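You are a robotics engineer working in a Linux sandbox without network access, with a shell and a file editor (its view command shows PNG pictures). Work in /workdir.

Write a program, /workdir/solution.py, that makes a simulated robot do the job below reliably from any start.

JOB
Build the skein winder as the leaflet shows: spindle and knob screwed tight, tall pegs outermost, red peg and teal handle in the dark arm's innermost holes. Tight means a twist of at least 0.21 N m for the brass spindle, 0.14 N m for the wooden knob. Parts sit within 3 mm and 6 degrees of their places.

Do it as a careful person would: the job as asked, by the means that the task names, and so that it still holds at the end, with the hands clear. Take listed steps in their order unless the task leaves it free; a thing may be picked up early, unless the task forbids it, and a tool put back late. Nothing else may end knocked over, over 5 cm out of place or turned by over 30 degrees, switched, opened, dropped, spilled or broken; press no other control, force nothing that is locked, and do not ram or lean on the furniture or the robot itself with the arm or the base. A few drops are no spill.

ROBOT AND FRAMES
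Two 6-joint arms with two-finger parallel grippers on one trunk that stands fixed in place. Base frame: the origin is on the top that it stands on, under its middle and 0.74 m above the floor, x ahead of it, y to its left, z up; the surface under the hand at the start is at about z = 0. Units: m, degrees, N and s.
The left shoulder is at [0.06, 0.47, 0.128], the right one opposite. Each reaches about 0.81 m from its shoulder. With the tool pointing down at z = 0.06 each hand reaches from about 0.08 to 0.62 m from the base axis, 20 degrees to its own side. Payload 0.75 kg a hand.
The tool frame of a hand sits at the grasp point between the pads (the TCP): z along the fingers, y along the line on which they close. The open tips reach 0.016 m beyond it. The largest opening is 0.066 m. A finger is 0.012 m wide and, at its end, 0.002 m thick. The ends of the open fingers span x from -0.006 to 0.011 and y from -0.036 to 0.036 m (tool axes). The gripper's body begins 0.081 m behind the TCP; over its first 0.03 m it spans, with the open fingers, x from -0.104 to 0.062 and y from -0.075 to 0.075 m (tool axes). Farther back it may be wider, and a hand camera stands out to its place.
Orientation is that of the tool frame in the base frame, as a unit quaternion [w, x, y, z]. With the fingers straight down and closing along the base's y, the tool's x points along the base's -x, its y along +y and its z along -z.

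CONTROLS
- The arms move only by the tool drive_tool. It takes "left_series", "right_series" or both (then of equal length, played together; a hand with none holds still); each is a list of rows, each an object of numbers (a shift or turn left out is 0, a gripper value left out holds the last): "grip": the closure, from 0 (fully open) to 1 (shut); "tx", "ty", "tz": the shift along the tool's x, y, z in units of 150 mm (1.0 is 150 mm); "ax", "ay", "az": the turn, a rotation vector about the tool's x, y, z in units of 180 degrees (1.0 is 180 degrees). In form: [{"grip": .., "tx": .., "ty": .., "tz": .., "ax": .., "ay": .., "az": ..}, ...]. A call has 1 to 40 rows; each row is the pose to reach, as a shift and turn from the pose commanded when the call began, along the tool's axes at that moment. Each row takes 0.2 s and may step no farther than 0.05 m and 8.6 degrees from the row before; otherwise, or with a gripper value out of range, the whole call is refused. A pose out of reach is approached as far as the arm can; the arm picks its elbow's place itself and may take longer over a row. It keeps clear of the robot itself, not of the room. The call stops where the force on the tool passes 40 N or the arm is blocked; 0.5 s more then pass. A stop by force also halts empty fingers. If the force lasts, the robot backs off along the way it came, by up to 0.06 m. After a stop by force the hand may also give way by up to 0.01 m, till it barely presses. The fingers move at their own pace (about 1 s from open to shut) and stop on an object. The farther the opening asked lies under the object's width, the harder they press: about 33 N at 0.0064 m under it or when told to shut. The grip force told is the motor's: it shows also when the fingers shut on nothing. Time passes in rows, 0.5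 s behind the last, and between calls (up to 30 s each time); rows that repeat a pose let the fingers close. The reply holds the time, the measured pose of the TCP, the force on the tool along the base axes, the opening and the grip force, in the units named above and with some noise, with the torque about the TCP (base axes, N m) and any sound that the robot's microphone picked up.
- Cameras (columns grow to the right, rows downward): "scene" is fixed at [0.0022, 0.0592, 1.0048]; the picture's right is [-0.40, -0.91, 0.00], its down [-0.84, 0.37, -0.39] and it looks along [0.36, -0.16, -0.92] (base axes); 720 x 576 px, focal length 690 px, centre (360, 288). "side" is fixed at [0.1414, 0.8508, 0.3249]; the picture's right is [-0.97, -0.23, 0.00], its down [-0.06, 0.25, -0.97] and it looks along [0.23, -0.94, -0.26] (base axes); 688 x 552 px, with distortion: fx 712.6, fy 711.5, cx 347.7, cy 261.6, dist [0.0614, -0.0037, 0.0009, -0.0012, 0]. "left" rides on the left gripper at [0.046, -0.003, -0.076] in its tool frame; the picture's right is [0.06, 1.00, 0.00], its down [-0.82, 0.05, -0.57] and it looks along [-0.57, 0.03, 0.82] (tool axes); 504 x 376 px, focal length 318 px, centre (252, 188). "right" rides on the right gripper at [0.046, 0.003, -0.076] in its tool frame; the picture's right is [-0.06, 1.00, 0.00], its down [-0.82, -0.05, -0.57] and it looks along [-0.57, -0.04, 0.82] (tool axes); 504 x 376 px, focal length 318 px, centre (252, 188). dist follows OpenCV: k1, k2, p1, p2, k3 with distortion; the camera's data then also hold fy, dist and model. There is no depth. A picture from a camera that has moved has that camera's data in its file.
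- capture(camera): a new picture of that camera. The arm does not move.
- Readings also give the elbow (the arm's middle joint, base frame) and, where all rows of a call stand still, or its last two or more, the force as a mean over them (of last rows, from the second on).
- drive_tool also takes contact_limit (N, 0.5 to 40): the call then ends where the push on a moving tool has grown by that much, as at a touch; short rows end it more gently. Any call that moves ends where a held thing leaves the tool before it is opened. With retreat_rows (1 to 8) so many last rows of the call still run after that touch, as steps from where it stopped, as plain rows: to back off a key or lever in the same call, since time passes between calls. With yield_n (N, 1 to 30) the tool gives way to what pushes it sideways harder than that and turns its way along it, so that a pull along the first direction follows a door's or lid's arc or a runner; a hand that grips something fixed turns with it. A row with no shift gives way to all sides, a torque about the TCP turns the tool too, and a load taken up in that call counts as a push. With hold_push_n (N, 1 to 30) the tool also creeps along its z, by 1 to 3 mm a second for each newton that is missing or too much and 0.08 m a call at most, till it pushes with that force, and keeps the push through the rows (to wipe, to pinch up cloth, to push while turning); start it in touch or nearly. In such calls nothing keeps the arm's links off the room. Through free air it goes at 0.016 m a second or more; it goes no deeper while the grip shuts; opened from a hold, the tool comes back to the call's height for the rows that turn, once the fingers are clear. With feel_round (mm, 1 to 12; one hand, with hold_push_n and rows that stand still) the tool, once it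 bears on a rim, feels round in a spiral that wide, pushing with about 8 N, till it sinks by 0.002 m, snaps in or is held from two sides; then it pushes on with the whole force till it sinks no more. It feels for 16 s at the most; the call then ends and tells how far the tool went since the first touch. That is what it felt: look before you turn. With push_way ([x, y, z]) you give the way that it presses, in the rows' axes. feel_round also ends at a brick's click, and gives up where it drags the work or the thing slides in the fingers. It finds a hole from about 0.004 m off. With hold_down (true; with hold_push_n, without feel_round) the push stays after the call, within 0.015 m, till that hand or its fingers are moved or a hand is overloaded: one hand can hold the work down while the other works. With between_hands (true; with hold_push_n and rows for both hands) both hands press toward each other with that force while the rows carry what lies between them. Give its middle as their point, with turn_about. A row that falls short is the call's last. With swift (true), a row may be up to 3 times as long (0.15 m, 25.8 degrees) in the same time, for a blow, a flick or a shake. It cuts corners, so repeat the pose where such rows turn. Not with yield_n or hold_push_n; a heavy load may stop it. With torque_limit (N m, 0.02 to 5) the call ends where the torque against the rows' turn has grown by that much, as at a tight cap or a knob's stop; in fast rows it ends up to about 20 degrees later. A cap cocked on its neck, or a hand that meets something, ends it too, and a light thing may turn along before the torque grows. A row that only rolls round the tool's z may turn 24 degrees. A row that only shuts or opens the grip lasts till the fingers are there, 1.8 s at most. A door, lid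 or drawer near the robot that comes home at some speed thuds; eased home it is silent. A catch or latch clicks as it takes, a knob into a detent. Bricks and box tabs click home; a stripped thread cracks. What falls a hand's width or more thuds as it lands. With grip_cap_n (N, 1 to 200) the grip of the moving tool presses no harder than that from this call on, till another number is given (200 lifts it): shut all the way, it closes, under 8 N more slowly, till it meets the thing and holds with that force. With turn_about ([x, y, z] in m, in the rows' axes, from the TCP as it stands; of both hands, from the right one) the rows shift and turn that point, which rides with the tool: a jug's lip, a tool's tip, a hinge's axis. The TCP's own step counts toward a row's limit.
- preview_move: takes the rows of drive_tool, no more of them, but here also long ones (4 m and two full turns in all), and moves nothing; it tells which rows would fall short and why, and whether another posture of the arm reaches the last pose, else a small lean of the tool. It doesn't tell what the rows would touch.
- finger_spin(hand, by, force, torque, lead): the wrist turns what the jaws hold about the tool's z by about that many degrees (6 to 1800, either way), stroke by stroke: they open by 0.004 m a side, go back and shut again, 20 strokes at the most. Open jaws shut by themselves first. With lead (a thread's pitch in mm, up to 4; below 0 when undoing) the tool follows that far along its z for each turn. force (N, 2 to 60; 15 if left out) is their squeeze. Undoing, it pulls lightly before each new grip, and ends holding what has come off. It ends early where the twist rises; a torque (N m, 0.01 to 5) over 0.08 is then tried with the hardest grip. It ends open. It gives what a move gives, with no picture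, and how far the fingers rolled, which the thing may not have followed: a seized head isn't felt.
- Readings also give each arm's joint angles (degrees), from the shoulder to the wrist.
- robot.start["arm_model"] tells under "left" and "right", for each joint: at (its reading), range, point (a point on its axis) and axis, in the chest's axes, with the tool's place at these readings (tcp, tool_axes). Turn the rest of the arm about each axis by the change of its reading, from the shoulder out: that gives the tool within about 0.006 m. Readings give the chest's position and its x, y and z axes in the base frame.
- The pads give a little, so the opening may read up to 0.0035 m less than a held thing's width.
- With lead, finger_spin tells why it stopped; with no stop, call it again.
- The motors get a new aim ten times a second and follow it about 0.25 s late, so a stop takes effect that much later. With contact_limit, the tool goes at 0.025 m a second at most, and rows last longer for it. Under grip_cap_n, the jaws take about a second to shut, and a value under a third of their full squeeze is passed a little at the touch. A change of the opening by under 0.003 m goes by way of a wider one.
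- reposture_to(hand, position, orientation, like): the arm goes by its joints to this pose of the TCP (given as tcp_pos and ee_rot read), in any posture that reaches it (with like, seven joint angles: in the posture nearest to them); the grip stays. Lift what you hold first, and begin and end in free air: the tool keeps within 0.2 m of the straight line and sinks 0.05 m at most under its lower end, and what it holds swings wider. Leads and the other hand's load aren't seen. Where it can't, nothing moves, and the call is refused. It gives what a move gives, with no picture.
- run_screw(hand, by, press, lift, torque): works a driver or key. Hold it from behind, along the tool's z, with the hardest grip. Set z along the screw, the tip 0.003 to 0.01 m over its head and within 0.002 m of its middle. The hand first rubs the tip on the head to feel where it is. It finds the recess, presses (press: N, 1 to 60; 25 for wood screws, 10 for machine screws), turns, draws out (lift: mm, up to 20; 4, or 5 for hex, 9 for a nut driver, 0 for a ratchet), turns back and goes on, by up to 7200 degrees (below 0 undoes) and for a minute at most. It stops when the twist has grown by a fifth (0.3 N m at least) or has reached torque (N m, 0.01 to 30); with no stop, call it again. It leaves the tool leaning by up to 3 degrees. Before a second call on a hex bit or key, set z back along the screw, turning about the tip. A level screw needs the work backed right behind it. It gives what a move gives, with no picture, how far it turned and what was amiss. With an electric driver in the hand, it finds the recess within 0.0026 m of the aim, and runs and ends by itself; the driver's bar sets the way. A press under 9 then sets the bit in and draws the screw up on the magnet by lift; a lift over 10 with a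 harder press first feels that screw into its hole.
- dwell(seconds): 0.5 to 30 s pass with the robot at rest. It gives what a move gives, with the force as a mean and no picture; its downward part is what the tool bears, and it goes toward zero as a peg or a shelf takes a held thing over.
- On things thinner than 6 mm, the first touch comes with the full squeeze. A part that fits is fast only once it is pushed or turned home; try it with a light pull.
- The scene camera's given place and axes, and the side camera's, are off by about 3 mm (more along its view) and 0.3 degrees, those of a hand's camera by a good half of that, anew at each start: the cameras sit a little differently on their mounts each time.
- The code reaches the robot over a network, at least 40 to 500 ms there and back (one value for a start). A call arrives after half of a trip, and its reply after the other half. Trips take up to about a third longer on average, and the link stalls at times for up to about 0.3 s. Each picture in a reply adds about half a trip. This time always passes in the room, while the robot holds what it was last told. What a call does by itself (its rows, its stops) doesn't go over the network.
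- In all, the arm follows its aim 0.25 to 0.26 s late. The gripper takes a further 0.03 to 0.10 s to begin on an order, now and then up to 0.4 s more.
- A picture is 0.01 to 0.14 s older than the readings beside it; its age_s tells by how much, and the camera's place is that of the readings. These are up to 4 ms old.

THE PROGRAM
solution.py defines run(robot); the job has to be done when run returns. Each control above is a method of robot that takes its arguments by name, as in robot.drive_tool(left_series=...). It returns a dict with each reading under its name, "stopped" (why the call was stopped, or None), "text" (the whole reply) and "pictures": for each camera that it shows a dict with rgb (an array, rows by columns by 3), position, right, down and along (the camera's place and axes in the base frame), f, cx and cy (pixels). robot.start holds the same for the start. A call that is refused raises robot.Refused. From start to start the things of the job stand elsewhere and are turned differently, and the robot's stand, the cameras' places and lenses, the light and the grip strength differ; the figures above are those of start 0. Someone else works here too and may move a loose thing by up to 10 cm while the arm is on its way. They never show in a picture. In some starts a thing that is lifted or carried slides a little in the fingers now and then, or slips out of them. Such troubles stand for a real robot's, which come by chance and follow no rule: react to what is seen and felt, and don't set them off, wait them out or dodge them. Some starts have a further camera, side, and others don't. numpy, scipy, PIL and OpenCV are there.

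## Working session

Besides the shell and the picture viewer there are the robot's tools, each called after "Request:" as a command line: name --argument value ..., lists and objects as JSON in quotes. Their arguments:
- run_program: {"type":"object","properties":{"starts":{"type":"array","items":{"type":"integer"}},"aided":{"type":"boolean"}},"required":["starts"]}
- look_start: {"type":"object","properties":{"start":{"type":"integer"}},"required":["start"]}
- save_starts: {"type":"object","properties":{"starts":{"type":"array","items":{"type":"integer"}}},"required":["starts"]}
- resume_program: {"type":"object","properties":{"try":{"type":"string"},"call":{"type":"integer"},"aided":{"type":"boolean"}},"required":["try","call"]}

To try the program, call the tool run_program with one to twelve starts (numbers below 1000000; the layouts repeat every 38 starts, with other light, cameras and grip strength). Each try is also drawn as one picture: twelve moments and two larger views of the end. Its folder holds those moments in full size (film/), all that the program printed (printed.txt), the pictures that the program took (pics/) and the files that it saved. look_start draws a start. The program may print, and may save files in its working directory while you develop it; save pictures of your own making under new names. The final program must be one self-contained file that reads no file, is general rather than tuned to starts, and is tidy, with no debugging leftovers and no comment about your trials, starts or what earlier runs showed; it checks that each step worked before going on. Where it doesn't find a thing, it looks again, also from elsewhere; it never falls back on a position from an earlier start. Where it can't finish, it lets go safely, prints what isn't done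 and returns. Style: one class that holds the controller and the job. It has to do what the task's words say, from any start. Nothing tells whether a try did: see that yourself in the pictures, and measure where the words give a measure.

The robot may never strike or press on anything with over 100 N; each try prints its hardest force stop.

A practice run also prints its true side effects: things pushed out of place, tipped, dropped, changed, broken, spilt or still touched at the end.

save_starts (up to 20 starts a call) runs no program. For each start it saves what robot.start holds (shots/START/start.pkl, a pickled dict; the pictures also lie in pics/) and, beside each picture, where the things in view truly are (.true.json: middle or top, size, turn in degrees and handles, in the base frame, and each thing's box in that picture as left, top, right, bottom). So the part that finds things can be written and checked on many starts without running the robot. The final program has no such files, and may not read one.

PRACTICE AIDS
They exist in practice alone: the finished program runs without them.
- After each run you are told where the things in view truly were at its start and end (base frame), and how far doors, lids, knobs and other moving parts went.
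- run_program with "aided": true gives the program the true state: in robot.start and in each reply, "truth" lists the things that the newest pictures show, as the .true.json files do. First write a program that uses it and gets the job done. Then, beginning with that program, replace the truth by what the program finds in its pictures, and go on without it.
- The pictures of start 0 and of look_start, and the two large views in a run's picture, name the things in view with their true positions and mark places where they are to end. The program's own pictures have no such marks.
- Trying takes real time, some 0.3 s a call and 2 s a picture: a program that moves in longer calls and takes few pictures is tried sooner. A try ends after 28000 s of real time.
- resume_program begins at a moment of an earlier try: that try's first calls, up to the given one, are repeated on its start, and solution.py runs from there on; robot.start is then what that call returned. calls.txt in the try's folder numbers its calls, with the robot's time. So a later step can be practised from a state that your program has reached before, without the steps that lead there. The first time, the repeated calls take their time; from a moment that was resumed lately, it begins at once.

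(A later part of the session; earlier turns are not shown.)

View /workdir/runs/047_start1088/film.png

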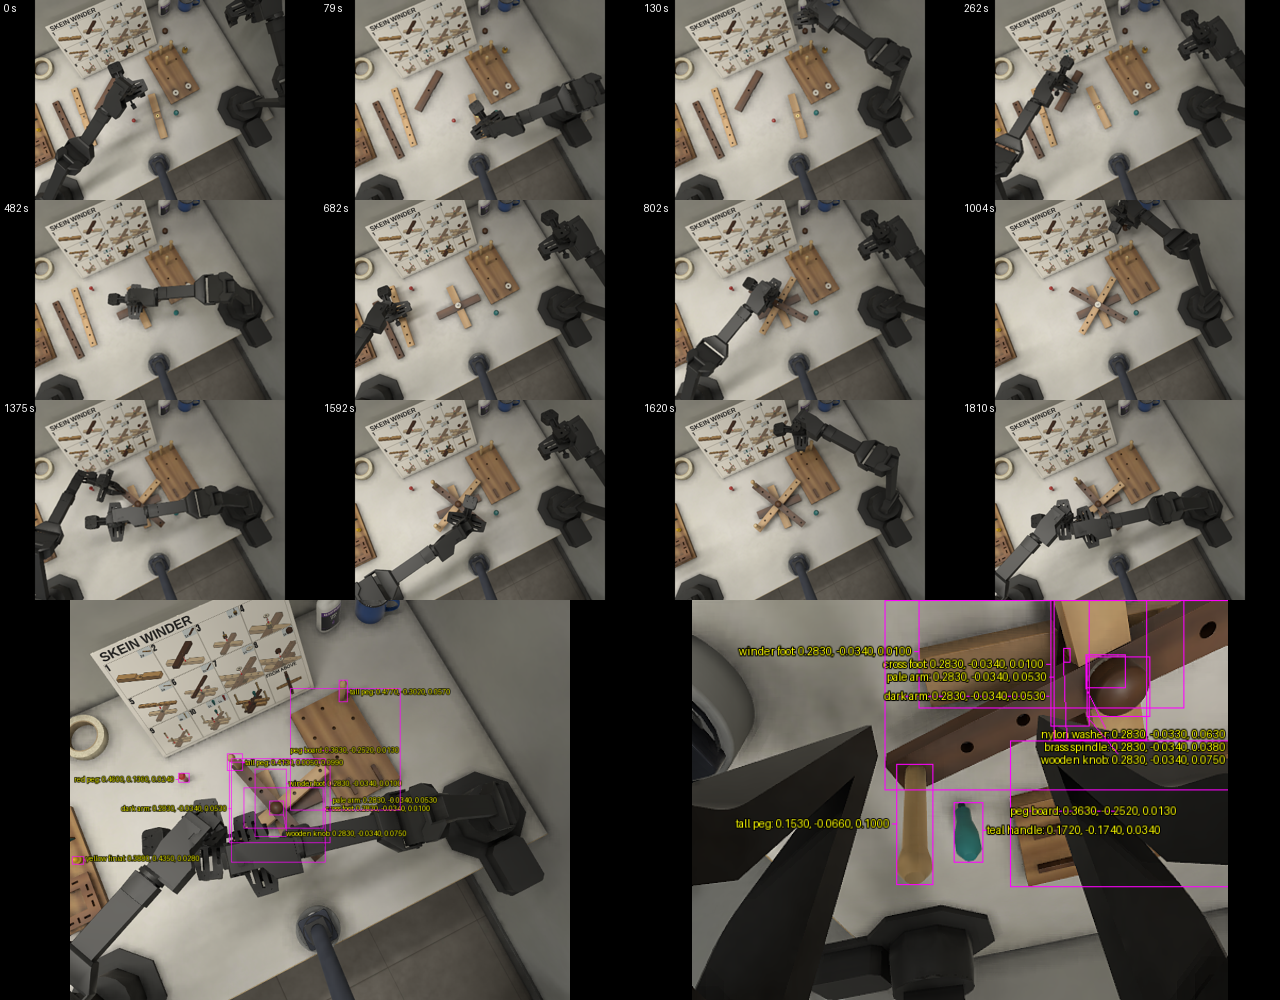

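```bash
cd /workdir/dev; sed -n 1,420p final.py
```

```text
"""Builds the skein winder with two arms.

One Kalman filter holds the poses of all parts and the errors of arms and cameras.  It is fed by
fitting the parts' outlines to pictures, and every move is planned and corrected from it.
"""
import contextlib
import itertools
from collections import Counter
from types import SimpleNamespace

import cv2
import numpy as np
from scipy.spatial import ConvexHull, cKDTree
from scipy.spatial.transform import Rotation

MM = 0.001
DEG = np.pi / 180
HANDS = ("left", "right")
OTHER = {"left": "right", "right": "left"}


# ---------------------------------------------------------------- poses

def frame(position=(0, 0, 0), rotation=np.eye(3)):
    pose = np.eye(4)
    pose[:3, :3], pose[:3, 3] = rotation, position
    return pose


def shift(x=0.0, y=0.0, z=0.0):
    return frame((x, y, z))


def screw(twist):
    """The pose of a shift and a rotation vector."""
    return frame(twist[:3], cv2.Rodrigues(np.array(twist[3:], float))[0])


def twist_of(pose):
    return np.r_[pose[:3, 3], Rotation.from_matrix(pose[:3, :3]).as_rotvec()]


def turn(axis, angle):
    i, j = {"x": (1, 2), "y": (2, 0), "z": (0, 1)}[axis]
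    pose = np.eye(4)
    pose[i, i] = pose[j, j] = np.cos(angle)
    pose[j, i], pose[i, j] = np.sin(angle), -np.sin(angle)
    return pose


def inv(pose):
    return frame(-pose[:3, :3].T @ pose[:3, 3], pose[:3, :3].T)


def apply(pose, points):
    return np.asarray(points) @ pose[:3, :3].T + pose[:3, 3]


def adjoint(pose):
    x, y, z = pose[:3, 3]
    out = np.zeros((6, 6))
    out[:3, :3] = out[3:, 3:] = pose[:3, :3]
    out[:3, 3:] = np.array([[0, -z, y], [z, 0, -x], [-y, x, 0]]) @ pose[:3, :3]
    return out


def blend(start, end, share):
    return start @ screw(twist_of(inv(start) @ end) * share)


def heading(vector):
    return np.arctan2(vector[1], vector[0])


def wrap(angle, period=2 * np.pi):
    return (angle + period / 2) % period - period / 2


def spread(mm, degrees):
    """Standard deviations of a pose: along its axes and about them."""
    return np.r_[np.broadcast_to(mm, 3) * MM, np.broadcast_to(degrees, 3) * DEG]


def pointing(position, yaw, lean=0.0):
    """A tool that points down, leaning toward the direction yaw and closing across it."""
    return frame(position) @ turn("z", yaw) @ turn("y", np.pi - lean)


# ---------------------------------------------------------------- the robot

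SHOULDER = {"left": np.array([0.06, 0.47, 0.128]), "right": np.array([0.06, -0.47, 0.128])}
JOINT_SIGN = {"left": np.array([-1, 1, 1, -1, 1, -1]), "right": np.ones(6)}
LENS = {"left": np.array([46.45, -2.8, -76.15]) * MM, "right": np.array([46.45, 2.8, -76.15]) * MM}
UPPER_ARM, FOREARM, FOREARM_RADIUS, WRIST = np.array([0.06, 0.0, 0.3]), 0.3, 0.04, 0.2
JOINT_RANGE = np.array([[-150, -95, 26, -150, 14, -170], [150, 66, 168, 150, 122, 170]]) * DEG
DEAD_BAND = np.array([0.3, 1.5, 0.7, 0.3, 0.3, 0.3]) * DEG
ROLL_SPAN = 150 * DEG
SHOULDER_FRICTION, STIFFNESS = 1.1, 1300.0
TOUCH, SLACK = 3.5, -3.5
FULL_OPENING, FINGER_TIP = 0.066, 0.016
PADS = shift(z=0.008)
DRIFT = spread(0.35, 0.15)
ROW_UNITS = np.repeat([0.15, np.pi], 3)
GOOD_FIT, AMPLE_ROOM = 0.45, 0.035
PATIENCE = 4200.0
TABLE = ((-0.03, -0.58), (0.74, 0.5))
BACK_OF_TABLE = 0.56
SEARCH_SPOTS = [(0.15, 0.05), (0.33, 0.05), (0.5, 0.05), (0.62, 0.2), (0.5, 0.3), (0.33, 0.3), (0.15, 0.3)]


def arm_frames(joints):
    """The frames of the six joints and of the tool, from the shoulder."""
    steps = (turn("z", joints[0]), turn("y", joints[1]), frame(UPPER_ARM) @ turn("y", joints[2] - np.pi / 2),
             shift(FOREARM) @ turn("x", joints[3]), turn("y", joints[4]), turn("x", joints[5]),
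             shift(WRIST) @ turn("y", np.pi / 2))
    return list(itertools.accumulate(steps, np.matmul))


def joint_twists(frames):
    return np.stack([adjoint(pose)[:, axis] for pose, axis in zip(frames, (5, 4, 4, 3, 4, 3))], 1)


def arm_joints(tool):
    """The joint angles for a tool pose given from the shoulder; the arm stretches toward a far one."""
    wrist = tool[:3, 3] - WRIST * tool[:3, 2]
    upper, crook = np.linalg.norm(UPPER_ARM), np.arctan2(UPPER_ARM[0], UPPER_ARM[2])
    span = np.clip(np.linalg.norm(wrist), 0.02, upper + FOREARM - 1e-6)
    rise = np.arccos((upper ** 2 + span ** 2 - FOREARM ** 2) / (2 * upper * span))
    bend = np.arccos((upper ** 2 + FOREARM ** 2 - span ** 2) / (2 * upper * FOREARM))
    waist, elbow = heading(wrist), np.pi - bend + crook
    shoulder = np.arctan2(np.hypot(*wrist[:2]), wrist[2]) - rise - crook
    rest = inv(turn("z", waist) @ turn("y", shoulder + elbow - np.pi / 2)) @ tool @ turn("y", -np.pi / 2)
    return np.array([waist, shoulder, elbow, np.arctan2(rest[1, 0], -rest[2, 0]),
                     np.arccos(np.clip(rest[0, 0], -1, 1)), np.arctan2(rest[0, 1], rest[0, 2])])


def corners(*ranges):
    return np.array(list(itertools.product(*ranges)), float) * MM


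def grid(low, high, step):
    axes = [np.linspace(a, b, int(np.ceil((b - a) / step)) + 1) for a, b in zip(low, high)]
    return np.stack(np.meshgrid(*axes), -1).reshape(-1, len(axes))


def solid(points):
    hull = ConvexHull(points)
    return SimpleNamespace(points=points[hull.vertices], planes=np.unique(hull.equations.round(6), axis=0))


def distance_to(piece, points):
    """A lower bound on the distance of the nearest of the points from a convex solid."""
    return (points @ piece.planes[:, :3].T + piece.planes[:, 3]).max(1).min()


def column(x, y, radius, height):
    return np.array([(x + radius * np.cos(a), y + radius * np.sin(a), z)
                     for a in np.arange(0, 2 * np.pi, 0.025 / max(radius, 0.025)) for z in np.arange(height, 0, -0.03)])


FINGER = (np.vstack([corners((-6, 11), (0, 3), (16,)), corners((-26, 26), (0, 27), (-45,))]),
          corners((-28, 28), (0, 45), (-45, -72)))
PALM = [solid(corners(*box)) for box in (((-30, 40), (-78, 78), (-72, -102)), ((-104, 0), (-28, 28), (-81, -140)),
                                         ((-45, 62), (-40, 40), (-81, -230)))]
TIP_EDGE = corners((-6, 6), (0,), (16,))
FINGERS = {side: [solid(piece * [1, side, 1]) for piece in FINGER] for side in (-1, 1)}
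HAND_CLOUD = np.vstack([grid(piece.points.min(0), piece.points.max(0), 0.03) for piece in PALM]
                       + [corners((-16, 16), (-20, 20), (-15,)), corners((-28, 28), (-50, 0, 50), (-50,)), TIP_EDGE])
FOREARM_CLOUD = grid((-FOREARM, -0.035, -0.035), (0, 0.035, 0.035), 0.04)


# ---------------------------------------------------------------- the parts

def bar(colour, length, width, height, notch=0.0, notch_up=True, holes=()):
    """A bar along x with its underside at z = 0, with a halving notch; holes are (x, y, radius)."""
    end, side, top, cut, mid = length / 2 * MM, width / 2 * MM, height * MM, notch / 2 * MM, height / 2 * MM
    lap = (0, mid) if notch_up else (mid, top)
    if not notch:
        outline, lap = [(-end, 0), (end, 0), (end, top), (-end, top)], (0, top)
        boxes = [((-end, -side, 0), (end, side, top))]
    else:
        outline = [(-end, 0), (end, 0), (end, top), (cut, top), (cut, mid), (-cut, mid), (-cut, top), (-end, top)]
        outline = [(x, z if notch_up else top - z) for x, z in outline]
        boxes = [((-end, -side, 0), (-cut, side, top)), ((cut, -side, 0), (end, side, top)),
                 ((-cut, -side, lap[0]), (cut, side, lap[1]))]
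    return SimpleNamespace(
        colour=colour, profile=None, outline=outline, boxes=boxes, end=end, side=side, top=top, rests=[np.eye(4)],
        halo=np.array([(x * end, y * (side + 0.007), top) for x in np.linspace(-0.9, 0.9, 7) for y in (-1, 1)]
                      + [(x * (end + d), 0, top) for x in (-1, 1) for d in (0.008, 0.016, 0.024)]),
        box=solid(corners((-length / 2, length / 2), (-width / 2, width / 2), (0, height))),
        faces=[shift(z=side if k % 2 else mid) @ turn("x", k * np.pi / 2) @ shift(z=-mid) for k in range(4)],
        rings=[(x * MM, y * MM, top if x or y else lap[1], r * MM) for x, y, r in holes],
        core=grid((-0.9 * end, -0.6 * side, 0.8 * top), (0.9 * end, 0.6 * side, 0.8 * top), 0.025),
        cloud=np.vstack([grid((low[0], low[1], high[2]), high, 0.01) for low, high in boxes]))


def leaflet():
    """A sheet that leans back, known by its twelve brown pictures on white."""
    sheet = bar("print", 297, 420, 1)
    sheet.rests = [turn("y", -62 * DEG) @ shift(sheet.end)]
    sheet.core = corners((-105, -20, 62), (-152, -51, 51, 152), (1,))
    sheet.halo = np.vstack([corners((-142, 118, 142), (-150, -75, 0, 75, 150), (1,)),
                            corners((-105, -20, 62), (-207, 207), (1,))])
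    sheet.cloud = grid((-sheet.end, -sheet.side, 0), (sheet.end, sheet.side, 0), 0.02)
    return sheet


def lying(first, second):
    """The pose of a turned part that lies on two rims, each given as (z, radius)."""
    tilt = np.pi / 2 - np.arctan2(second[1] - first[1], second[0] - first[0])
    return turn("y", tilt) @ shift(-first[1] * MM, 0, -first[0] * MM)


def turned(colour, profile, core, rests=(), bore=0.0):
    """A part turned about z; the profile is (z, radius), and the colour shows between the heights core."""
    profile = np.array([(0, 0)] + profile + [(profile[-1][0], 0)], float) * MM
    top, side = profile.max(0)
    angles = np.arange(8) * np.pi / 4
    heights = np.r_[profile[1:-1, 0], np.arange(0, top, 0.012)]
    radii = np.r_[profile[1:-1, 1], np.interp(np.arange(0, top, 0.012), *profile[1:-1].T)]
    inner = (bore * MM + side) / 2 if bore else 0.4 * side
    return SimpleNamespace(
        colour=colour, profile=profile, outline=[], boxes=[], end=side, side=side, top=top,
        box=solid(corners((-side, side), (-side, side), (0, top)) / MM),
        rings=[(0, 0, top, bore * MM)] if bore else [], rests=[np.eye(4), *rests],
        core=np.array([(inner * np.cos(a), inner * np.sin(a), z) for z in np.linspace(*core, 3) * MM for a in angles]),
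        cloud=np.array([(r * np.cos(a), r * np.sin(a), z) for z, r in zip(heights, radii) for a in angles]))


PIN = [(0, 3), (1, 3.8), (11, 3.8)]
ARM_HOLES = [(x, 0, 4.15) for x in (0, -55, 55, -95, 95, -135, 135)]
BOARD_HOLES = [(52, 55, 4.15), (52, -55, 4.15), (-20, 27.5, 4.15)]
SHAPES = {
    "foot": bar("pale", 220, 36, 20, 37, True, [(0, 0, 7)]),
    "cross foot": bar("dark", 220, 36, 20, 37, False, [(0, 0, 4.5)]),
    "pale arm": bar("pale", 300, 30, 16, 30.8, True, ARM_HOLES),
    "dark arm": bar("dark", 300, 30, 16, 30.8, False, ARM_HOLES),
    "board": bar("board", 275, 160, 18, holes=BOARD_HOLES),
    "leaflet": leaflet(),
    "spindle": turned("brass", [(0, 3), (1, 3.8), (16, 3.8), (16, 13.7), (38, 13.7), (38, 3.9), (60.5, 3.9), (60.5, 3),
                                (67, 3), (69, 1.9)], (21, 33), [lying((16, 13.7), (38, 13.7))]),
    "knob": turned("dark", [(0, 15), (12, 15), (18, 9), (20, 4)], (4, 13),
                   [shift(z=0.02) @ turn("y", np.pi), lying((0, 15), (12, 15))]),
    "red peg": turned("red", PIN + [(11, 6.5), (36, 6.5), (42, 9), (48, 5)], (17, 42),
                      [lying((11, 6.5), (42, 9))]),
    "handle": turned("teal", PIN + [(11, 7.6), (25, 7.8), (42, 11.8), (58, 12), (67, 6)], (22, 58),
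                     [lying((11, 7.6), (42, 11.8))]),
}
SHAPES["knob"].rings = [(0, 0, 0, 3.1 * MM)]
WASHERS = {"first washer": (-101, 35, 26), "second washer": (-101, -35, 26)}
TALL_PEGS = {f"tall peg {k + 1}": (x, y, 7)
             for k, (x, y) in enumerate([(52.5, 0), (112.5, 55), (112.5, 0), (112.5, -55)])}
SHAPES.update(dict.fromkeys(WASHERS, turned("white", [(0, 14), (3, 14)], (2, 3), bore=4.4)))
SHAPES.update(dict.fromkeys(TALL_PEGS, turned("tan", PIN + [(11, 7), (83, 7), (93, 9), (99, 5)],
                                              (25, 90), [lying((11, 7), (93, 9))])))
FEET = ("foot", "cross foot")
BARS = (*FEET, "pale arm", "dark arm")
SMALL_PARTS = ("spindle", "red peg", "handle", "knob")
PEGS = (*TALL_PEGS, "red peg", "handle")


def fitting(part, on, place, gate=0, snug=4, play=4):
    """A step of the job.  Heights above the part's place, in mm: where it can first catch (gate), and how high
    it may be when it has gone in (snug) and when it has been let go (play)."""
    return SimpleNamespace(part=part, on=on, place=place, spin=np.eye(4), gate=gate * MM, snug=snug * MM,
                           play=play * MM)


def leaflet_steps():
    across = turn("z", np.pi / 2)
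    holes = [*itertools.product(("pale arm", "dark arm"), (0.135, -0.135)), ("dark arm", 0.055), ("dark arm", -0.055)]
    return [
        fitting("foot", None, None),
        fitting("cross foot", "foot", across, 20, 3, 3.5),
        fitting("spindle", "cross foot", shift(z=0.004), 16, 10, 10),
        fitting("first washer", "spindle", shift(z=0.038), 31, 6, 2.5),
        fitting("pale arm", "spindle", shift(z=0.041), 28, 3, 3.5),
        fitting("dark arm", "pale arm", across, 20, 3, 3.5),
        fitting("second washer", "spindle", shift(z=0.057), 12, 1.5, 1.5),
        fitting("knob", "spindle", shift(z=0.061), 8, 10, 10),
        *(fitting(peg, arm, shift(x, 0, 0.005), 11, 4, 5) for peg, (arm, x) in zip(PEGS, holes)),
    ]


# The red peg is gripped on a sharp rim, on which it can roll sideways by about so many degrees.
ROLLS = {"red peg": 2.5}
FAINT = dict.fromkeys(TALL_PEGS, 2.5)
TIGHT = {"spindle": 0.21, "knob": 0.14}
SEARCH = MM * np.array([(0, 0), (0, 0), (0, 0), (0.7, 0), (-0.7, 0), (0, 0.7), (0, -0.7), (-1, 1), (1, 1), (1, -1),
                        (-1, -1), (0, 0), (1.5, 0), (-1.5, 0)])
WIDE_GAP, NARROW_GAP = 0.016, 0.009
PRESS_OPENING, PRESS_MOMENT = 0.003, 0.52
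ARM_HEADING, ARM_SWEEP = 125 * DEG, 0.18
# Where a part is gripped along its axis, and how far the fingertips reach beyond that: by choice, and at least.
GRIPS = {"spindle": [(31, 7, 5)], "knob": [(7, 4.5, 3)], "red peg": [(42, 9, 4)], "handle": [(50, 9, 5)],
         **dict.fromkeys(TALL_PEGS, [(93, 9, 4), (52, 7, 3), (28, 7, 3)]), **dict.fromkeys(WASHERS, [(1.5, 2.7, 1)])}


def holds_on(name):
    """The ways to hold a part, as (cost, tool pose in the part's frame)."""
    shape, holds = SHAPES[name], []
    if name in BARS:
        for lean in np.array([0, -15, -30, 15, 30]) * DEG:
            tips = pointing((shape.side + 0.017 + 0.015 * max(lean, 0), 0, 0.003 + 0.008 * abs(np.sin(lean))), 0, lean)
            holds.append((0.3 + abs(lean) + 2 * max(lean, 0), tips @ shift(z=-FINGER_TIP)))
        return [(-0.7, pointing((0, 0, 0.0022 + FINGER_TIP), 0))] * (shape.colour == "pale") + holds
    leans = sorted(range(-36, 37, 12) if name in WASHERS else range(-96, 97, 12), key=abs)
    leans += [132, -132] * (name == "knob")
    for lean, (height, *depths) in itertools.product(np.array(leans) * DEG, np.array(GRIPS[name]) * MM):
        rise = 0.003 * abs(np.sin(lean)) * (name == "knob" and abs(lean) < np.pi / 2)
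        for shallow, beyond in enumerate(depths):
            hold = pointing((0, 0, height + rise), 0, lean) @ shift(z=beyond - FINGER_TIP)
            x, _, z = apply(inv(hold), [0, 0, -0.01 * (name in PEGS)]) - LENS["right"]
            unseen = np.clip(((14 if name in PEGS else 10) - np.arctan2(-x, z) / DEG) / 4, 0, 2 + (name in PEGS))
            if name in PEGS:
                x, _, z = apply(hold, LENS["right"])
                unseen += np.clip(2 - (abs(x) * shape.top / max(z, 0.01) - shape.side) / 0.004, lean < 0, 2)
            holds.append((abs(lean) + 2 * (lean != 0 and name in TIGHT) + shallow + unseen - 3 * height, hold))
    return holds


def width_in(name, grasp):
    """How wide a part is between the fingers."""
    shape = SHAPES[name]
    return shape.top if name in BARS and abs(grasp[2, 1]) > 0.7 else 2 * shape.side


# Ranges of hue (degrees), saturation and log brightness, with the table as the neutral.
COLOURS = {
    "pale": ((0, 15), (0.22, 0.9), (-0.6, 0.6)), "dark": ((-22, 2), (0.17, 0.8), (-1.8, -0.35)),
    "board": ((-4, 10), (0.3, 0.9), (-1.3, -0.25)), "tan": ((1, 18), (0.25, 0.9), (-1.1, 0.4)),
    "brass": ((10, 30), (0.6, 3.0), (-1.6, 0.9)), "red": ((-42, -18), (0.55, 3.0), (-1.9, 0.3)),
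    "teal": ((125, 178), (0.4, 3.0), (-2.0, 0.3)), "white": ((-200, 200), (-1, 0.18), (-1.3, 0.8)),
    "glint": ((12, 60), (0.06, 3.0), (0.02, 2.0)), "table": ((-200, 200), (-1, 0.16), (-9, 9)),
    "robot": ((-200, 200), (-1, 0.17), (-5, -0.75)),
}


def outline_points(shape, eye, step):
    """Points on the edges and contours that a shape may show to an eye, and their directions."""
    points, tangents = [], []

    def line(a, b):
        a, way = np.array(a), np.subtract(b, a)
        count = max(2, int(np.linalg.norm(way) / step))
        points.append(a + np.outer((np.arange(count) + 0.5) / count, way))
        tangents.append(np.tile(way / np.linalg.norm(way), (count, 1)))

    angles = np.arange(48) * np.pi / 24
    out = np.stack([np.cos(angles), np.sin(angles), 0 * angles], 1)
    around = np.cross([0, 0, 1], out)
    for (x0, z0), (x1, z1) in zip(shape.outline, shape.outline[1:] + shape.outline[:1]):
        line((x0, -shape.side, z0), (x0, shape.side, z0))
        for y in (-shape.side, shape.side):
            line((x0, y, z0), (x1, y, z1))
    for x, y, z, radius in shape.rings:
        if (eye[2] > z) == (z > 0):
            points.append(out * radius + [x, y, z])
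            tangents.append(around)
    if shape.profile is not None:
        ways = np.diff(shape.profile, axis=0)
        ways /= np.linalg.norm(ways, axis=1)[:, None]
        for k, (z, radius) in enumerate(shape.profile[1:-1], 1):
            ring = out * radius + [0, 0, z]
            facing = [((eye - ring) * out).sum(1) * rise > (eye[2] - z) * flare for rise, flare in ways[k - 1:k + 1]]
            bend = ways[k - 1, 0] * ways[k, 1] - ways[k - 1, 1] * ways[k, 0]
            shows = (facing[0] != facing[1]) & (bend < 0) | facing[0] & facing[1] & (bend < -0.8)
            points.append(ring[shows])
            tangents.append(around[shows])
            rise, flare = ways[k]
            graze = (radius + flare / max(rise, 1e-6) * (eye[2] - z)) / (np.hypot(*eye[:2]) + 1e-9)
            if rise > 0.05 and abs(graze) < 1:
                for angle in heading(eye) + np.arccos(graze) * np.array([-1, 1]):
                    line(*[(r * np.cos(angle), r * np.sin(angle), h) for h, r in shape.profile[k:k + 2]])
    return np.vstack(points), np.vstack(tangents)


def hidden_by(shape, eye, points, skin=0.00015):
    """Which of the points the shape hides from the eye; all are given in the shape's frame."""
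    rays = np.where(np.abs(points - eye) < 1e-9, 1e-9, points - eye)
    hidden = np.zeros(len(points), bool)
    for low, high in shape.boxes:
        a, b = (np.array(low) + skin - eye) / rays, (np.array(high) - skin - eye) / rays
        enter, leave = np.minimum(a, b).max(1), np.maximum(a, b).min(1)
        hidden |= (enter < leave) & (enter < 1) & (leave > 0)
    for (z0, r0), (z1, r1) in itertools.pairwise([] if shape.profile is None else shape.profile):
        if z1 > z0:
            a, b = (z0 + skin - eye[2]) / rays[:, 2], (z1 - skin - eye[2]) / rays[:, 2]
            enter, leave = np.maximum(np.minimum(a, b), 0), np.minimum(np.maximum(a, b), 1)
            flare = (r1 - r0) / (z1 - z0)
            radius, growth = r0 - skin + flare * (eye[2] - z0), flare * rays[:, 2]
            square = (rays[:, :2] ** 2).sum(1) - growth ** 2
            linear = rays[:, :2] @ eye[:2] - radius * growth
            for t in (enter, leave, np.clip(-linear / (square + 1e-15), enter, leave)):
                hidden |= (enter < leave) & (square * t * t + 2 * linear * t + eye[:2] @ eye[:2] < radius ** 2)
    return hidden


# ---------------------------------------------------------------- pictures

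def camera_pose(picture):
    left, _, right = np.linalg.svd(np.stack([picture["right"], picture["down"], picture["along"]], 1))
    return frame(picture["position"], left @ right)


def tones(rgb):
    """Log brightness and two colour contrasts."""
    red, green, blue = np.moveaxis(np.log(rgb.astype(np.float32) + 6), -1, 0)
    return np.stack([(red + green + blue) / 3, red - blue, green - (red + blue) / 2], -1)


def colour_match(tone, colour):
    values = np.degrees(np.arctan2(tone[..., 2], tone[..., 1])), np.hypot(tone[..., 1], tone[..., 2]), tone[..., 0]
    match = 1.0
    for value, (low, high), soft in zip(values, COLOURS[colour], (6, 0.12, 0.25)):
        match = match * np.clip(np.minimum(value - low, high - value) / soft + 0.5, 0, 1)
    return match.astype(np.float32)


def sample(image, pixels, outside=0.0):
```

```bash
cd /workdir/dev; sed -n 795,1235p final.py
```

```text
        arm, (w, x, y, z) = self.arms[hand], self.reply[hand + "_ee_rot"]
        arm.reading = frame(self.reply[hand + "_tcp_pos"], Rotation.from_quat([x, y, z, w]).as_matrix())
        arm.joints = np.delete(self.reply[hand + "_joint angles"], 2) * DEG * JOINT_SIGN[hand]
        arm.opening = self.reply[hand + "_gripper_width"]

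    def drift(self, hand, distance):
        """The arm's unexplained error changes as the arm moves."""
        node, kept = self.nodes[hand + " tool"], np.exp(-distance / 0.2)
        node.local = screw(twist_of(node.local) * kept)
        self.loosen(hand + " tool", self.pose(hand + " tool"), DRIFT * np.sqrt(1 - kept ** 2), kept)


    # ------------------------------------------------------------ finding things anew

    def covered(self, view, names):
        """The pixels that these parts fill."""
        mask, others = np.zeros(view.blind.shape, np.uint8), self.others_in(view)
        for name in names:
            cloud = SHAPES[name].cloud
            seen = apply(others[name], cloud if SHAPES[name].profile is not None
                         else np.vstack([cloud, cloud * [1, 1, 0]]))
            seen = seen[seen[:, 2] > 0.02]
            if len(seen):
                cv2.fillConvexPoly(mask, cv2.convexHull(project(view, seen).round().astype(np.int32)), 1)
        return cv2.dilate(mask, np.ones((3, 3)))

    def free_colour(self, view, name):
        """Where the part's colour shows and no other known part accounts for it.

        The board has the colour of the tall pegs, so a lost one is sought there last."""
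        on_board = name not in (*BARS, *TALL_PEGS) or name in TALL_PEGS and name in self.elusive
        known = [other for other in self.parts() if other != name and not (other == "board" and on_board)]
        return self.colour_map(view, SHAPES[name].colour) * (1 - self.covered(view, known))

    def strange(self, view, name):
        """Where the picture shows neither the table nor another known part."""
        known = [other for other in self.parts() if other != name]
        return (1 - self.colour_map(view, "table")) * (1 - self.covered(view, known))

    def large_guesses(self, view, name, floor):
        """The likeliest poses of a bar, the board or the leaflet, by colour inside and none around."""
        shape, camera, sheet = SHAPES[name], inv(self.pose(view.camera)), name == "leaflet"
        match = cv2.GaussianBlur(self.free_colour(view, name), (0, 0), 3 if sheet else 1)
        places = grid((*TABLE[0], floor), (*TABLE[1], floor), 0.012 if sheet else 0.006)
        if not sheet:
            middle = project(view, apply(camera, places + [0, 0, shape.top]))
            places = places[sample(cv2.dilate(match, np.ones((5, 5))), np.clip(middle[:, None], -9, 9999))[:, 0] > 0.4]
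        core, found = shape.core[::len(shape.core) // 30 + 1], []
        for yaw in np.arange(-9, 10, 3) * DEG if sheet else np.arange(-90, 90, 3) * DEG:
            rest = turn("z", yaw) @ shape.rests[0]
            points = apply(camera, places)[:, None] + apply(rest, np.vstack([core, shape.halo])) @ camera[:3, :3].T
            if len(places):
                values = sample(match, np.clip(project(view, points), -9, 9999), 0.1)
                score = values[:, :len(core)].mean(1) - values[:, len(core):].mean(1)
                found += [(score[k], frame(places[k]) @ rest) for k in np.argsort(-score)[:30]]
        guesses = []
        for score, pose in sorted(found, key=lambda item: -item[0]):
            if score > 0.1 and all(np.linalg.norm((pose - other)[:3, 3]) > 0.025 for other in guesses):
                guesses.append(pose)
        return guesses[:10] * 4 if sheet else guesses[:4] * 2

    def small_guesses(self, view, name):
        """Poses in which a small part might rest, at the likeliest spots of its colour."""
        shape, camera = SHAPES[name], self.pose(view.camera)
        match, middle = self.free_colour(view, name), shape.core.mean(0)
        size = max(shape.side, shape.top / 6) * view.focal / camera[2, 3]
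        if name == "knob":
            darker = cv2.morphologyEx(view.tone[..., 0], cv2.MORPH_BLACKHAT, np.ones((int(3 * size) | 1,) * 2))
            match = match * np.clip(darker / 0.3, 0, 1)
        around = np.maximum(match, self.strange(view, name))
        spots = cv2.GaussianBlur(match, (0, 0), 0.5 * size) - cv2.GaussianBlur(around, (0, 0), 1.8 * size)
        pixels = peaks(spots, 40, int(3 * size) | 1)
        places = back_project(view, camera, pixels, middle[2])
        inside = ((places[:, :2] > TABLE[0]) & (places[:, :2] < TABLE[1])).all(1)
        guesses = []
        for pixel in pixels[inside][:5 if name == "knob" else 3]:
            for rest in shape.rests:
                for yaw in np.arange(0, 360, 360 if abs(rest[2, 2]) > 0.9 else 30) * DEG:
                    pose = turn("z", yaw) @ rest
                    centre = apply(pose, middle)
                    floor = self.floor_at(back_project(view, camera, pixel[None], centre[2] + 0.018)[0])
                    place = back_project(view, camera, pixel[None], centre[2] + floor)[0]
                    guesses.append(shift(*(place - centre)[:2], floor) @ pose)
        return guesses

    def floor_at(self, point):
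        if "board" not in self.parts():
            return 0.0
        x, y, _ = np.abs(apply(inv(self.pose("board")), point))
        return SHAPES["board"].top if x < SHAPES["board"].end and y < SHAPES["board"].side else 0.0

    def may_have_rolled(self, name):
        """Whether this is a loose bar that has been handled, so that it may lie on any of its faces."""
        return name in BARS and name in self.last_seen and name not in self.built

    def footprint(self, name):
        """The pose that a bar would have if it lay the right way up where it lies."""
        pose = self.pose(name)
        return pose @ inv(max(SHAPES[name].faces, key=lambda face: face[2, :3] @ pose[2, :3]))

    def seek(self, view, name, floor=0.0):
        """The best fit of a part that may rest anywhere in the picture, or None."""
        shape = SHAPES[name]
        large = shape.profile is None
        camera, motion = self.locate(view.camera)
        others, best = self.others_in(view), None
        match = self.free_colour(view, name) if large else self.strange(view, name)
        guesses = self.large_guesses(view, name, floor) if large else self.small_guesses(view, name)
        stocked = name in self.nodes and self.nodes[name].parent == "board"
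        loose = self.known(name) and self.nodes[name].parent is None
        if self.may_have_rolled(name):
            guesses = [self.footprint(name)] * loose + guesses[:4]
            guesses = [pose @ face for pose in guesses for face in shape.faces]
        elif stocked or loose and not large:
            guesses.insert(0, self.pose(name))
        for count, pose in enumerate(guesses):
            if large and name in self.nodes and self.pose(name)[:3, 0] @ pose[:3, 0] < 0:
                pose = pose @ turn("z", np.pi)
            about = frame(apply(pose, shape.core.mean(0)))
            reach = max(3, 0.08 * shape.top / MM)
            sigma = spread((6, 6, 0.1), (0.05, 0.05, 2)) if large else spread((reach, reach, 0.2), (0.3, 0.3, 12))
            if name == "leaflet":
                sigma = spread((8, 8, 3), (0.5, 2, 2))
            if self.may_have_rolled(name) and np.sort(apply(pose, shape.box.points)[:, 2])[3] > 0.002:
                about, sigma = about @ turn("z", heading(pose[:3, 0])), spread((7, 6, 7), (2, 4, 2))
            change, shake = adjoint(inv(pose) @ about) * sigma, adjoint(inv(pose)) @ motion
            fit = self.fit(view, name, inv(camera) @ pose, change @ change.T + shake @ self.covariance @ shake.T,
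                           others)
            if fit is None or fit.share < 0.4:
                continue
            body = shape.box.points if self.may_have_rolled(name) else shape.cloud
            hull = cv2.convexHull(project(view, apply(fit.pose, body)).round().astype(np.int32))
            inside = cv2.fillConvexPoly(np.zeros(match.shape, np.uint8), hull, 1)
            ring = cv2.dilate(inside, np.ones((11, 11))) > cv2.dilate(inside, np.ones((3, 3)))
            likeness = min(1, 0.3 + fit.colour) * (1 - 0.8 * match[ring].mean())
            fit.merit = fit.edges * (fit.edges ** 3 if name == "leaflet" else likeness)
            fit.merit *= 0.8 ** sum(np.linalg.norm((about - spot)[:2, 3]) < 0.015 for spot in self.mirages[name])
            if fit.merit > (best.merit if best else GOOD_FIT - 0.05):
                best, fit.guess, fit.about, fit.sigma = fit, pose, about, sigma
                fit.parent = "board" if stocked and count == 0 else None
        return best

    def find(self, view, name):
        """Enters a part anew if the picture shows it anywhere; a bar may also have fallen on something."""
        fit = self.seek(view, name)
        for floor in (0.01, 0.022) if self.may_have_rolled(name) else ():
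            merit = fit.merit if fit else 0
            if merit < 0.7 and (propped := self.seek(view, name, floor)) and propped.merit > merit + 0.08:
                fit = propped
        if fit:
            self.add(name, fit.parent, inv(self.pose(fit.parent)) @ fit.guess, np.zeros(6))
            self.nodes[name].lost = False
            self.loosen(name, fit.about, fit.sigma * [2, 2, 1, 1, 1, 1])
            self.fuse(view.camera, name, fit)
        return bool(fit)

    def find_slipped(self, view, name):
        """Tracks a held part that has swung about the pads or slid between them; tells whether it is seen."""
        node = self.nodes[name]
        best = GOOD_FIT + 0.1, node.local
        for node.local in [PADS @ turn("y", swing) @ inv(PADS) @ node.local for swing in np.arange(-48, 49, 6) * DEG]:
            fit = self.refit(view, name, 2)
            if fit and fit.score > best[0]:
                best = fit.score, node.local
        node.local = best[1]
        self.shake(name, 2)
        return any(self.track(view, name, boldness) for boldness in (2, 4, 8, 16))

    def lose(self, name):
        """The part is not where it was thought to be; what looked like it there counts less from now on."""
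        self.nodes[name].lost = True
        self.mirages[name].append(frame(self.middle_of(name)))

    def middle_of(self, name):
        return apply(self.pose(name), SHAPES[name].core.mean(0))

    def find_winder(self, view):
        """Finds the winder by its uppermost bar, if it is not where it was."""
        top = [name for name in self.built if name in BARS][-1]
        if view.seen.get(top) is not False:
            return
        was, self.nodes["foot"].lost = self.pose(top), True
        fit = self.seek(view, top, was[2, 3])
        self.nodes["foot"].lost = False
        if fit:
            now = self.pose(view.camera) @ fit.pose
            spun = turn("z", heading(now[:3, 0]) - heading(was[:3, 0]))
            if "pale arm" in self.built and np.linalg.norm((now - was)[:2, 3]) < 0.015:
                self.add("pale arm", "spindle", spun @ self.nodes["pale arm"].local, spread(0.3, (1, 1, 2)))
                spun = np.eye(4)
            moved = shift(*now[:2, 3]) @ spun @ shift(*-was[:2, 3])
            self.add("foot", None, moved @ self.pose("foot"), spread((4, 4, 0.1), (0.05, 0.05, 2)))
            self.take_in(view)

    def stock_board(self, view):
        """Enters the washers and tall pegs, which stand at the board's two ends."""
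        white, seen = self.colour_map(view, "white", 1), inv(self.pose(view.camera)) @ self.pose("board")
        washers = np.array(list(WASHERS.values())) * MM
        ends = [sample(white, project(view, apply(seen, washers * [way, 1, 1] + [0, 0.008, 0.003]))).sum()
                for way in (1, -1)]
        if ends[1] > ends[0]:
            self.add("board", None, self.pose("board") @ turn("z", np.pi), spread((4, 4, 0.1), (0.05, 0.05, 1)))
        for name, place in {**WASHERS, **TALL_PEGS}.items():
            self.add(name, "board", frame(np.array(place) * MM), spread(0.5, 0.5))

    def find_all(self, view):
        """Searches a picture for every thing whose place is not known; tells which are still missing."""
        for name in ("leaflet", "board") + BARS[::-1] + tuple(WASHERS) + tuple(TALL_PEGS) + SMALL_PARTS:
            new = name not in self.nodes
            if name not in (*WASHERS, *TALL_PEGS) if new else self.nodes[name].lost:
                if self.find(view, name) and new and name == "board":
                    self.stock_board(view)

    def map_clutter(self, view):
        """Points on the things that are no part of the job: each as tall as the scene picture allows."""
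        grey = cv2.GaussianBlur(view.tone[..., 0], (0, 0), 1.2)
        marked = (cv2.morphologyEx(grey, cv2.MORPH_GRADIENT, np.ones((3, 3))) > 0.09)
        marked = (marked | (self.colour_map(view, "table") < 0.3)).astype(np.uint8)
        pixels = np.argwhere(view.blind)
        robot = pixels[back_project(view, self.pose("scene"), pixels[:, ::-1], 0)[:, 0] < BACK_OF_TABLE]
        explained = self.covered(view, self.parts())
        explained[tuple(robot.T)] = 1
        marked[cv2.dilate(explained, np.ones((13, 13))) > 0] = 0
        for operation, size in ((cv2.MORPH_CLOSE, 21), (cv2.MORPH_OPEN, 13)):
            marked = cv2.morphologyEx(marked, operation, cv2.getStructuringElement(cv2.MORPH_ELLIPSE, (size, size)))
        points = grid((0.1, -0.56, 0), (0.74, 0.56, 0), 0.012)[:, None] + np.outer(np.arange(10) * 0.02, [0, 0, 1])
        pixels = np.clip(project(view, apply(inv(self.pose("scene")), points)), 0, view.size - 1)
        filled = np.logical_and.accumulate(sample(marked, pixels) > 0, 1)
        self.clutter = points[filled & (points[..., 2] < np.where(points[..., 0] > BACK_OF_TABLE, 0.19, 0.07))]
    # ------------------------------------------------------------ moving

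    def tool(self, hand):
        return self.pose(hand + " tool")

    def joints_for(self, hand, tool):
        """The true joint angles at which the tool has this pose."""
        return arm_joints(inv(self.pose(hand + " base")) @ tool @ inv(self.nodes[hand + " tool"].local))

    def digest(self, hand, reply, aim):
        """Takes in a reply.  The downward push is read from the shoulder's torque, less its friction.

        After a stop the robot has made the measured pose its commanded one."""
        arm, self.reply = self.arms[hand], reply
        before = arm.reading
        for side in HANDS:
            self.read(side)
        moved = twist_of(inv(before) @ arm.reading)
        self.drift(hand, np.linalg.norm(moved[:3]) + 0.1 * np.linalg.norm(moved[3:]))
        wrist, force = arm_frames(arm.joints)[4][:3, 3], np.array(reply[hand + "_ft_force"])
        lever = np.hypot(*wrist[:2])
        arm.push = force[2] - (force[:2] @ wrist[:2] * wrist[2] / lever + SHOULDER_FRICTION) / lever
        self.halted = reply["stopped"] or "out of reach" in reply["text"] and "it is out of reach"
        if self.halted:
            aim, arm.way = arm.reading, np.zeros(6)
        arm.aim = aim
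        if arm.holds and arm.opening < arm.held_width - 0.007:
            name, arm.holds = arm.holds, None
            self.attach(name, None)
            self.nodes[name].lost, self.last_seen[name] = True, self.middle_of(name)
            raise Setback(f"the {name} is not in the hand")

    def drive(self, hand, aims, step=0.035, rest=0, grip=None, **options):
        """Drives through commanded poses in short rows; tells whether it got through."""
        arm = self.arms[hand]
        rows = []
        for start, end in itertools.pairwise([arm.aim, *aims]):
            way = twist_of(inv(start) @ end)
            count = int(max(np.linalg.norm(way[:3]) / step, np.linalg.norm(way[3:]) / (8 * DEG))) + 1
            rows += [blend(start, end, (k + 1) / count) for k in range(count)]
        rows += rows[-1:] * rest
        while rows:
            twists = [twist_of(inv(arm.aim) @ row) for row in rows[:40]]
            count = next((k for k, twist in enumerate(twists) if np.linalg.norm(twist[3:]) > 2.6), len(twists))
            series = [dict(zip(("tx", "ty", "tz", "ax", "ay", "az"), (twist / ROW_UNITS).tolist()),
                           **({} if grip is None else {"grip": grip})) for twist in twists[:count]]
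            self.digest(hand, self.robot.drive_tool(**{hand + "_series": series}, **options), rows[count - 1])
            if self.halted:
                return False
            rows = rows[count:]
        return True

    def follow(self, hand, path, kick=0.4, gain=1.0, **options):
        """Takes the true tool along a path of joint angles, allowing for the joints' friction."""
        arm = self.arms[hand]
        last = self.joints_for(hand, self.tool(hand))
        aim, aims = arm_joints(inv(frame(SHOULDER[hand])) @ arm.aim), []
        for joints in path:
            change = wrap(joints - last)
            way = np.where(np.abs(change) > 0.03 * DEG, np.sign(change), arm.way)
            aim = aim + gain * change + (way - arm.way) * DEAD_BAND * kick
            aim[2] = max(aim[2], 16 * DEG)
            arm.way, last = way, joints
            aims.append(frame(SHOULDER[hand]) @ arm_frames(aim)[-1])
        return self.drive(hand, aims, **options)

    def line(self, hand, goal, step=0.02, **options):
        """Moves the tool straight to a pose."""
        start = self.tool(hand)
        way = twist_of(inv(start) @ goal)
        count = int(max(np.linalg.norm(way[:3]) / step, np.linalg.norm(way[3:]) / (5 * DEG))) + 1
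        return self.follow(hand, [self.joints_for(hand, blend(start, goal, (k + 1) / count)) for k in range(count)],
                           **options)

    def settle(self, hand, goal, point=(0, 0, 0), within=0.5 * MM, height=1.5 * MM, tries=10):
        """Corrects the tool until a point that it carries is where it would be at the goal."""
        for attempt in range(tries + 1):
            tool = self.tool(hand)
            miss = apply(goal, point) - apply(tool, point)
            askew = np.linalg.norm(twist_of(inv(tool) @ goal)[3:])
            if np.hypot(*miss[:2]) < within and abs(miss[2]) < height and askew < within / MM * 1.2 * DEG:
                return True
            if attempt < tries:
                self.follow(hand, [self.joints_for(hand, goal)], kick=0.33 * 0.9 ** attempt)
        return False

    def turns_to(self, hand, goal, point):
        """Turns of four joints that take a carried point to its place at the goal, and how far each moves it.

        Waist and wrist see to the sideways miss and the heading, the shoulder to the height."""
        tool = self.tool(hand)
        spot = apply(tool, point)
        twists = self.locate(hand)[1][:, self.nodes[hand + " joints"].rows]
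        effects = np.vstack([twists[:3] + np.cross(twists[3:].T, spot).T, twists[5] * 0.04])
        miss = np.r_[apply(goal, point) - spot, twist_of(goal @ inv(tool))[5] * 0.04]
        levers = np.linalg.norm(effects, axis=0)
        third = max((4, 3, 2), key=lambda k: abs(np.linalg.det(effects[:, [0, 1, k, 5]])) / levers[k] * (k + 4))
        turns = np.zeros(6)
        turns[[0, 1, third, 5]] = np.linalg.solve(effects[:, [0, 1, third, 5]], miss)
        return turns, np.abs(turns) * levers

    def trim(self, hand, goal, point, within=0.45 * MM, tries=8):
        """Sets waist and wrist so that the shoulder alone, which spoils no aim, can finish the move."""
        for _ in range(tries):
            turns, ways = self.turns_to(hand, goal, point)
            wanted = (ways > within) & (np.arange(6) != 1)
            joints = self.joints_for(hand, self.tool(hand)) + turns * wanted
            if not wanted.any() or not self.follow(hand, [joints], kick=0.1, gain=0.8):
                return

    def dip(self, hand, distance, step=0.004):
        """Lowers the command by the shoulder alone."""
        arm = self.arms[hand]
        aim = arm_joints(inv(frame(SHOULDER[hand])) @ arm.aim)
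        aim[1] += distance / np.hypot(*(arm.reading[:3, 3] - SHOULDER[hand])[:2])
        arm.way = np.where(np.arange(6) == 1, float(distance > 0), arm.way)
        self.drive(hand, [frame(SHOULDER[hand]) @ arm_frames(aim)[-1]], step=step)

    def bear(self, hand, force):
        """Presses down with about this force; a little below zero takes the weight off."""
        for _ in range(int(4 + abs(force) / 5)):
            missing = force - self.arms[hand].push
            if abs(missing) < 1.8:
                return
            self.dip(hand, np.clip(missing / STIFFNESS, -0.008, 0.004))

    def set_fingers(self, hand, opening):
        grip = float(np.clip(1 - opening / FULL_OPENING, 0, 1))
        self.drive(hand, [self.arms[hand].aim], rest=1, grip=grip)

    # ------------------------------------------------------------ keeping clear

    def things(self, skip):
        """Points on the furniture and on all parts but these."""
        return np.vstack([self.fixtures, self.clutter]
                         + [apply(self.pose(name), SHAPES[name].cloud) for name in self.parts() if name not in skip])

    def body_of(self, hand, tool):
        """Points on the hand and its forearm at a tool pose."""
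        wrist = self.pose(hand + " base") @ arm_frames(self.joints_for(hand, tool))[3]
        return np.vstack([apply(wrist, FOREARM_CLOUD), apply(tool, HAND_CLOUD)])

    def obstacles(self, hand, skip=()):
        """Points on everything that this hand and its load must not touch; an idle hand can make way."""
        other, points = OTHER[hand], self.things({*skip, self.arms[hand].holds})
        busy = self.arms[other].holds or self.arms[other].steadies
        return np.vstack([points, self.body_of(other, self.tool(other))]) if busy else points

    def reach(self, hand, tool):
        """The joint angles for a tool pose, or None if the arm cannot take it with room to spare."""
        joints, (low, high) = self.joints_for(hand, tool), JOINT_RANGE + self.nodes[hand + " joints"].local
        return None if (joints < low).any() or (joints > high).any() or self.elbow_out(hand, joints) else joints

    @staticmethod
    def elbow_out(hand, joints):
        """Whether the upper arm leans out over the side of the table."""
        return np.sin(joints[1]) * np.sin(joints[0]) * np.sign(SHOULDER[hand][1]) > 0.22

    def clearance(self, tool, opening, points, load=None):
        """The room around the hand; the fingers and the load, given as (shape, pose in the tool), need less."""
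        local = apply(inv(tool), points)
        local = local[((local - [0, 0, -0.07]) ** 2).sum(1) < 0.26 ** 2]
        palm = apply(tool, np.vstack([piece.points for piece in PALM]))
        room = [0.06, palm[:, 2].min(), palm[:, 1].min() - TABLE[0][1] + 0.01]
        if len(local):
            room += [distance_to(piece, local) for piece in PALM]
            room += [distance_to(piece, local - [0, side * opening / 2, 0]) + 0.008
                     for side in FINGERS for piece in FINGERS[side]]
        if load:
            shape, place = load
            body = apply(tool @ place, shape.box.points)
            room += [distance_to(shape.box, apply(inv(tool @ place), points)) + 0.008, body[:, 1].min() - TABLE[0][1]]
        return min(room)

    def forearm_room(self, hand, joints, points):
        """The room around the forearm at these joint angles."""
        x, y, z = apply(inv(self.pose(hand + " base") @ arm_frames(joints)[3]), points).T
        return np.sqrt((x - np.clip(x, -FOREARM, 0)) ** 2 + y ** 2 + z ** 2).min() - FOREARM_RADIUS

    def load_of(self, hand):
        name = self.arms[hand].holds
        return name and (SHAPES[name], self.nodes[name].local)

    def lowest(self, hand, tool):
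        """The height of the lowest point of the fingers and their load."""
        load = self.load_of(hand)
        below = [apply(tool @ load[1], load[0].box.points)[:, 2].min()] if load else []
        return min([*apply(tool, TIP_EDGE)[:, 2], *below])

    def raised(self, hand, tool, rise):
        """The tool lifted, and drawn in or let out as far as the arm's reach demands."""
        outward = np.r_[(tool[:3, 3] - SHOULDER[hand])[:2], 0]
        outward /= np.linalg.norm(outward)
        for move in sorted(np.arange(-0.16, 0.17, 0.02), key=abs):
            pose = frame(outward * move + [0, 0, rise]) @ tool
            if self.reach(hand, pose) is not None:
                return pose
        return shift(z=rise) @ tool

    def route(self, hand, goal, rises, swing):
        """Joint angles for the legs up, across and down; swing pushes the middle of the way outward."""
        start = self.tool(hand)
        tops = [self.raised(hand, pose, rise) for pose, rise in zip((start, goal), rises)]
        up, down = ([self.joints_for(hand, blend(low, top, share))
                     for share in np.linspace(0, 1, int(np.ceil(rise / 0.025)) + 1)]
                    for low, top, rise in zip((start, goal), tops, rises))
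        first, last = up[-1], down[-1]
        shares = np.linspace(0, 1, int(np.max(np.abs(last - first) * [0.5, 0.5, 0.4, 0.2, 0.2, 0.2]) / 0.025) + 3)
        across = [first + (last - first) * s + swing * np.sin(np.pi * s) * np.array([0, 1, -1.3, 0, 0.3, 0])
                  for s in shares[1:]]
        bounds = np.vstack([up[0], down[0], JOINT_RANGE + self.nodes[hand + " joints"].local])
        return [[np.clip(joints, bounds.min(0), bounds.max(0)) for joints in leg]
```

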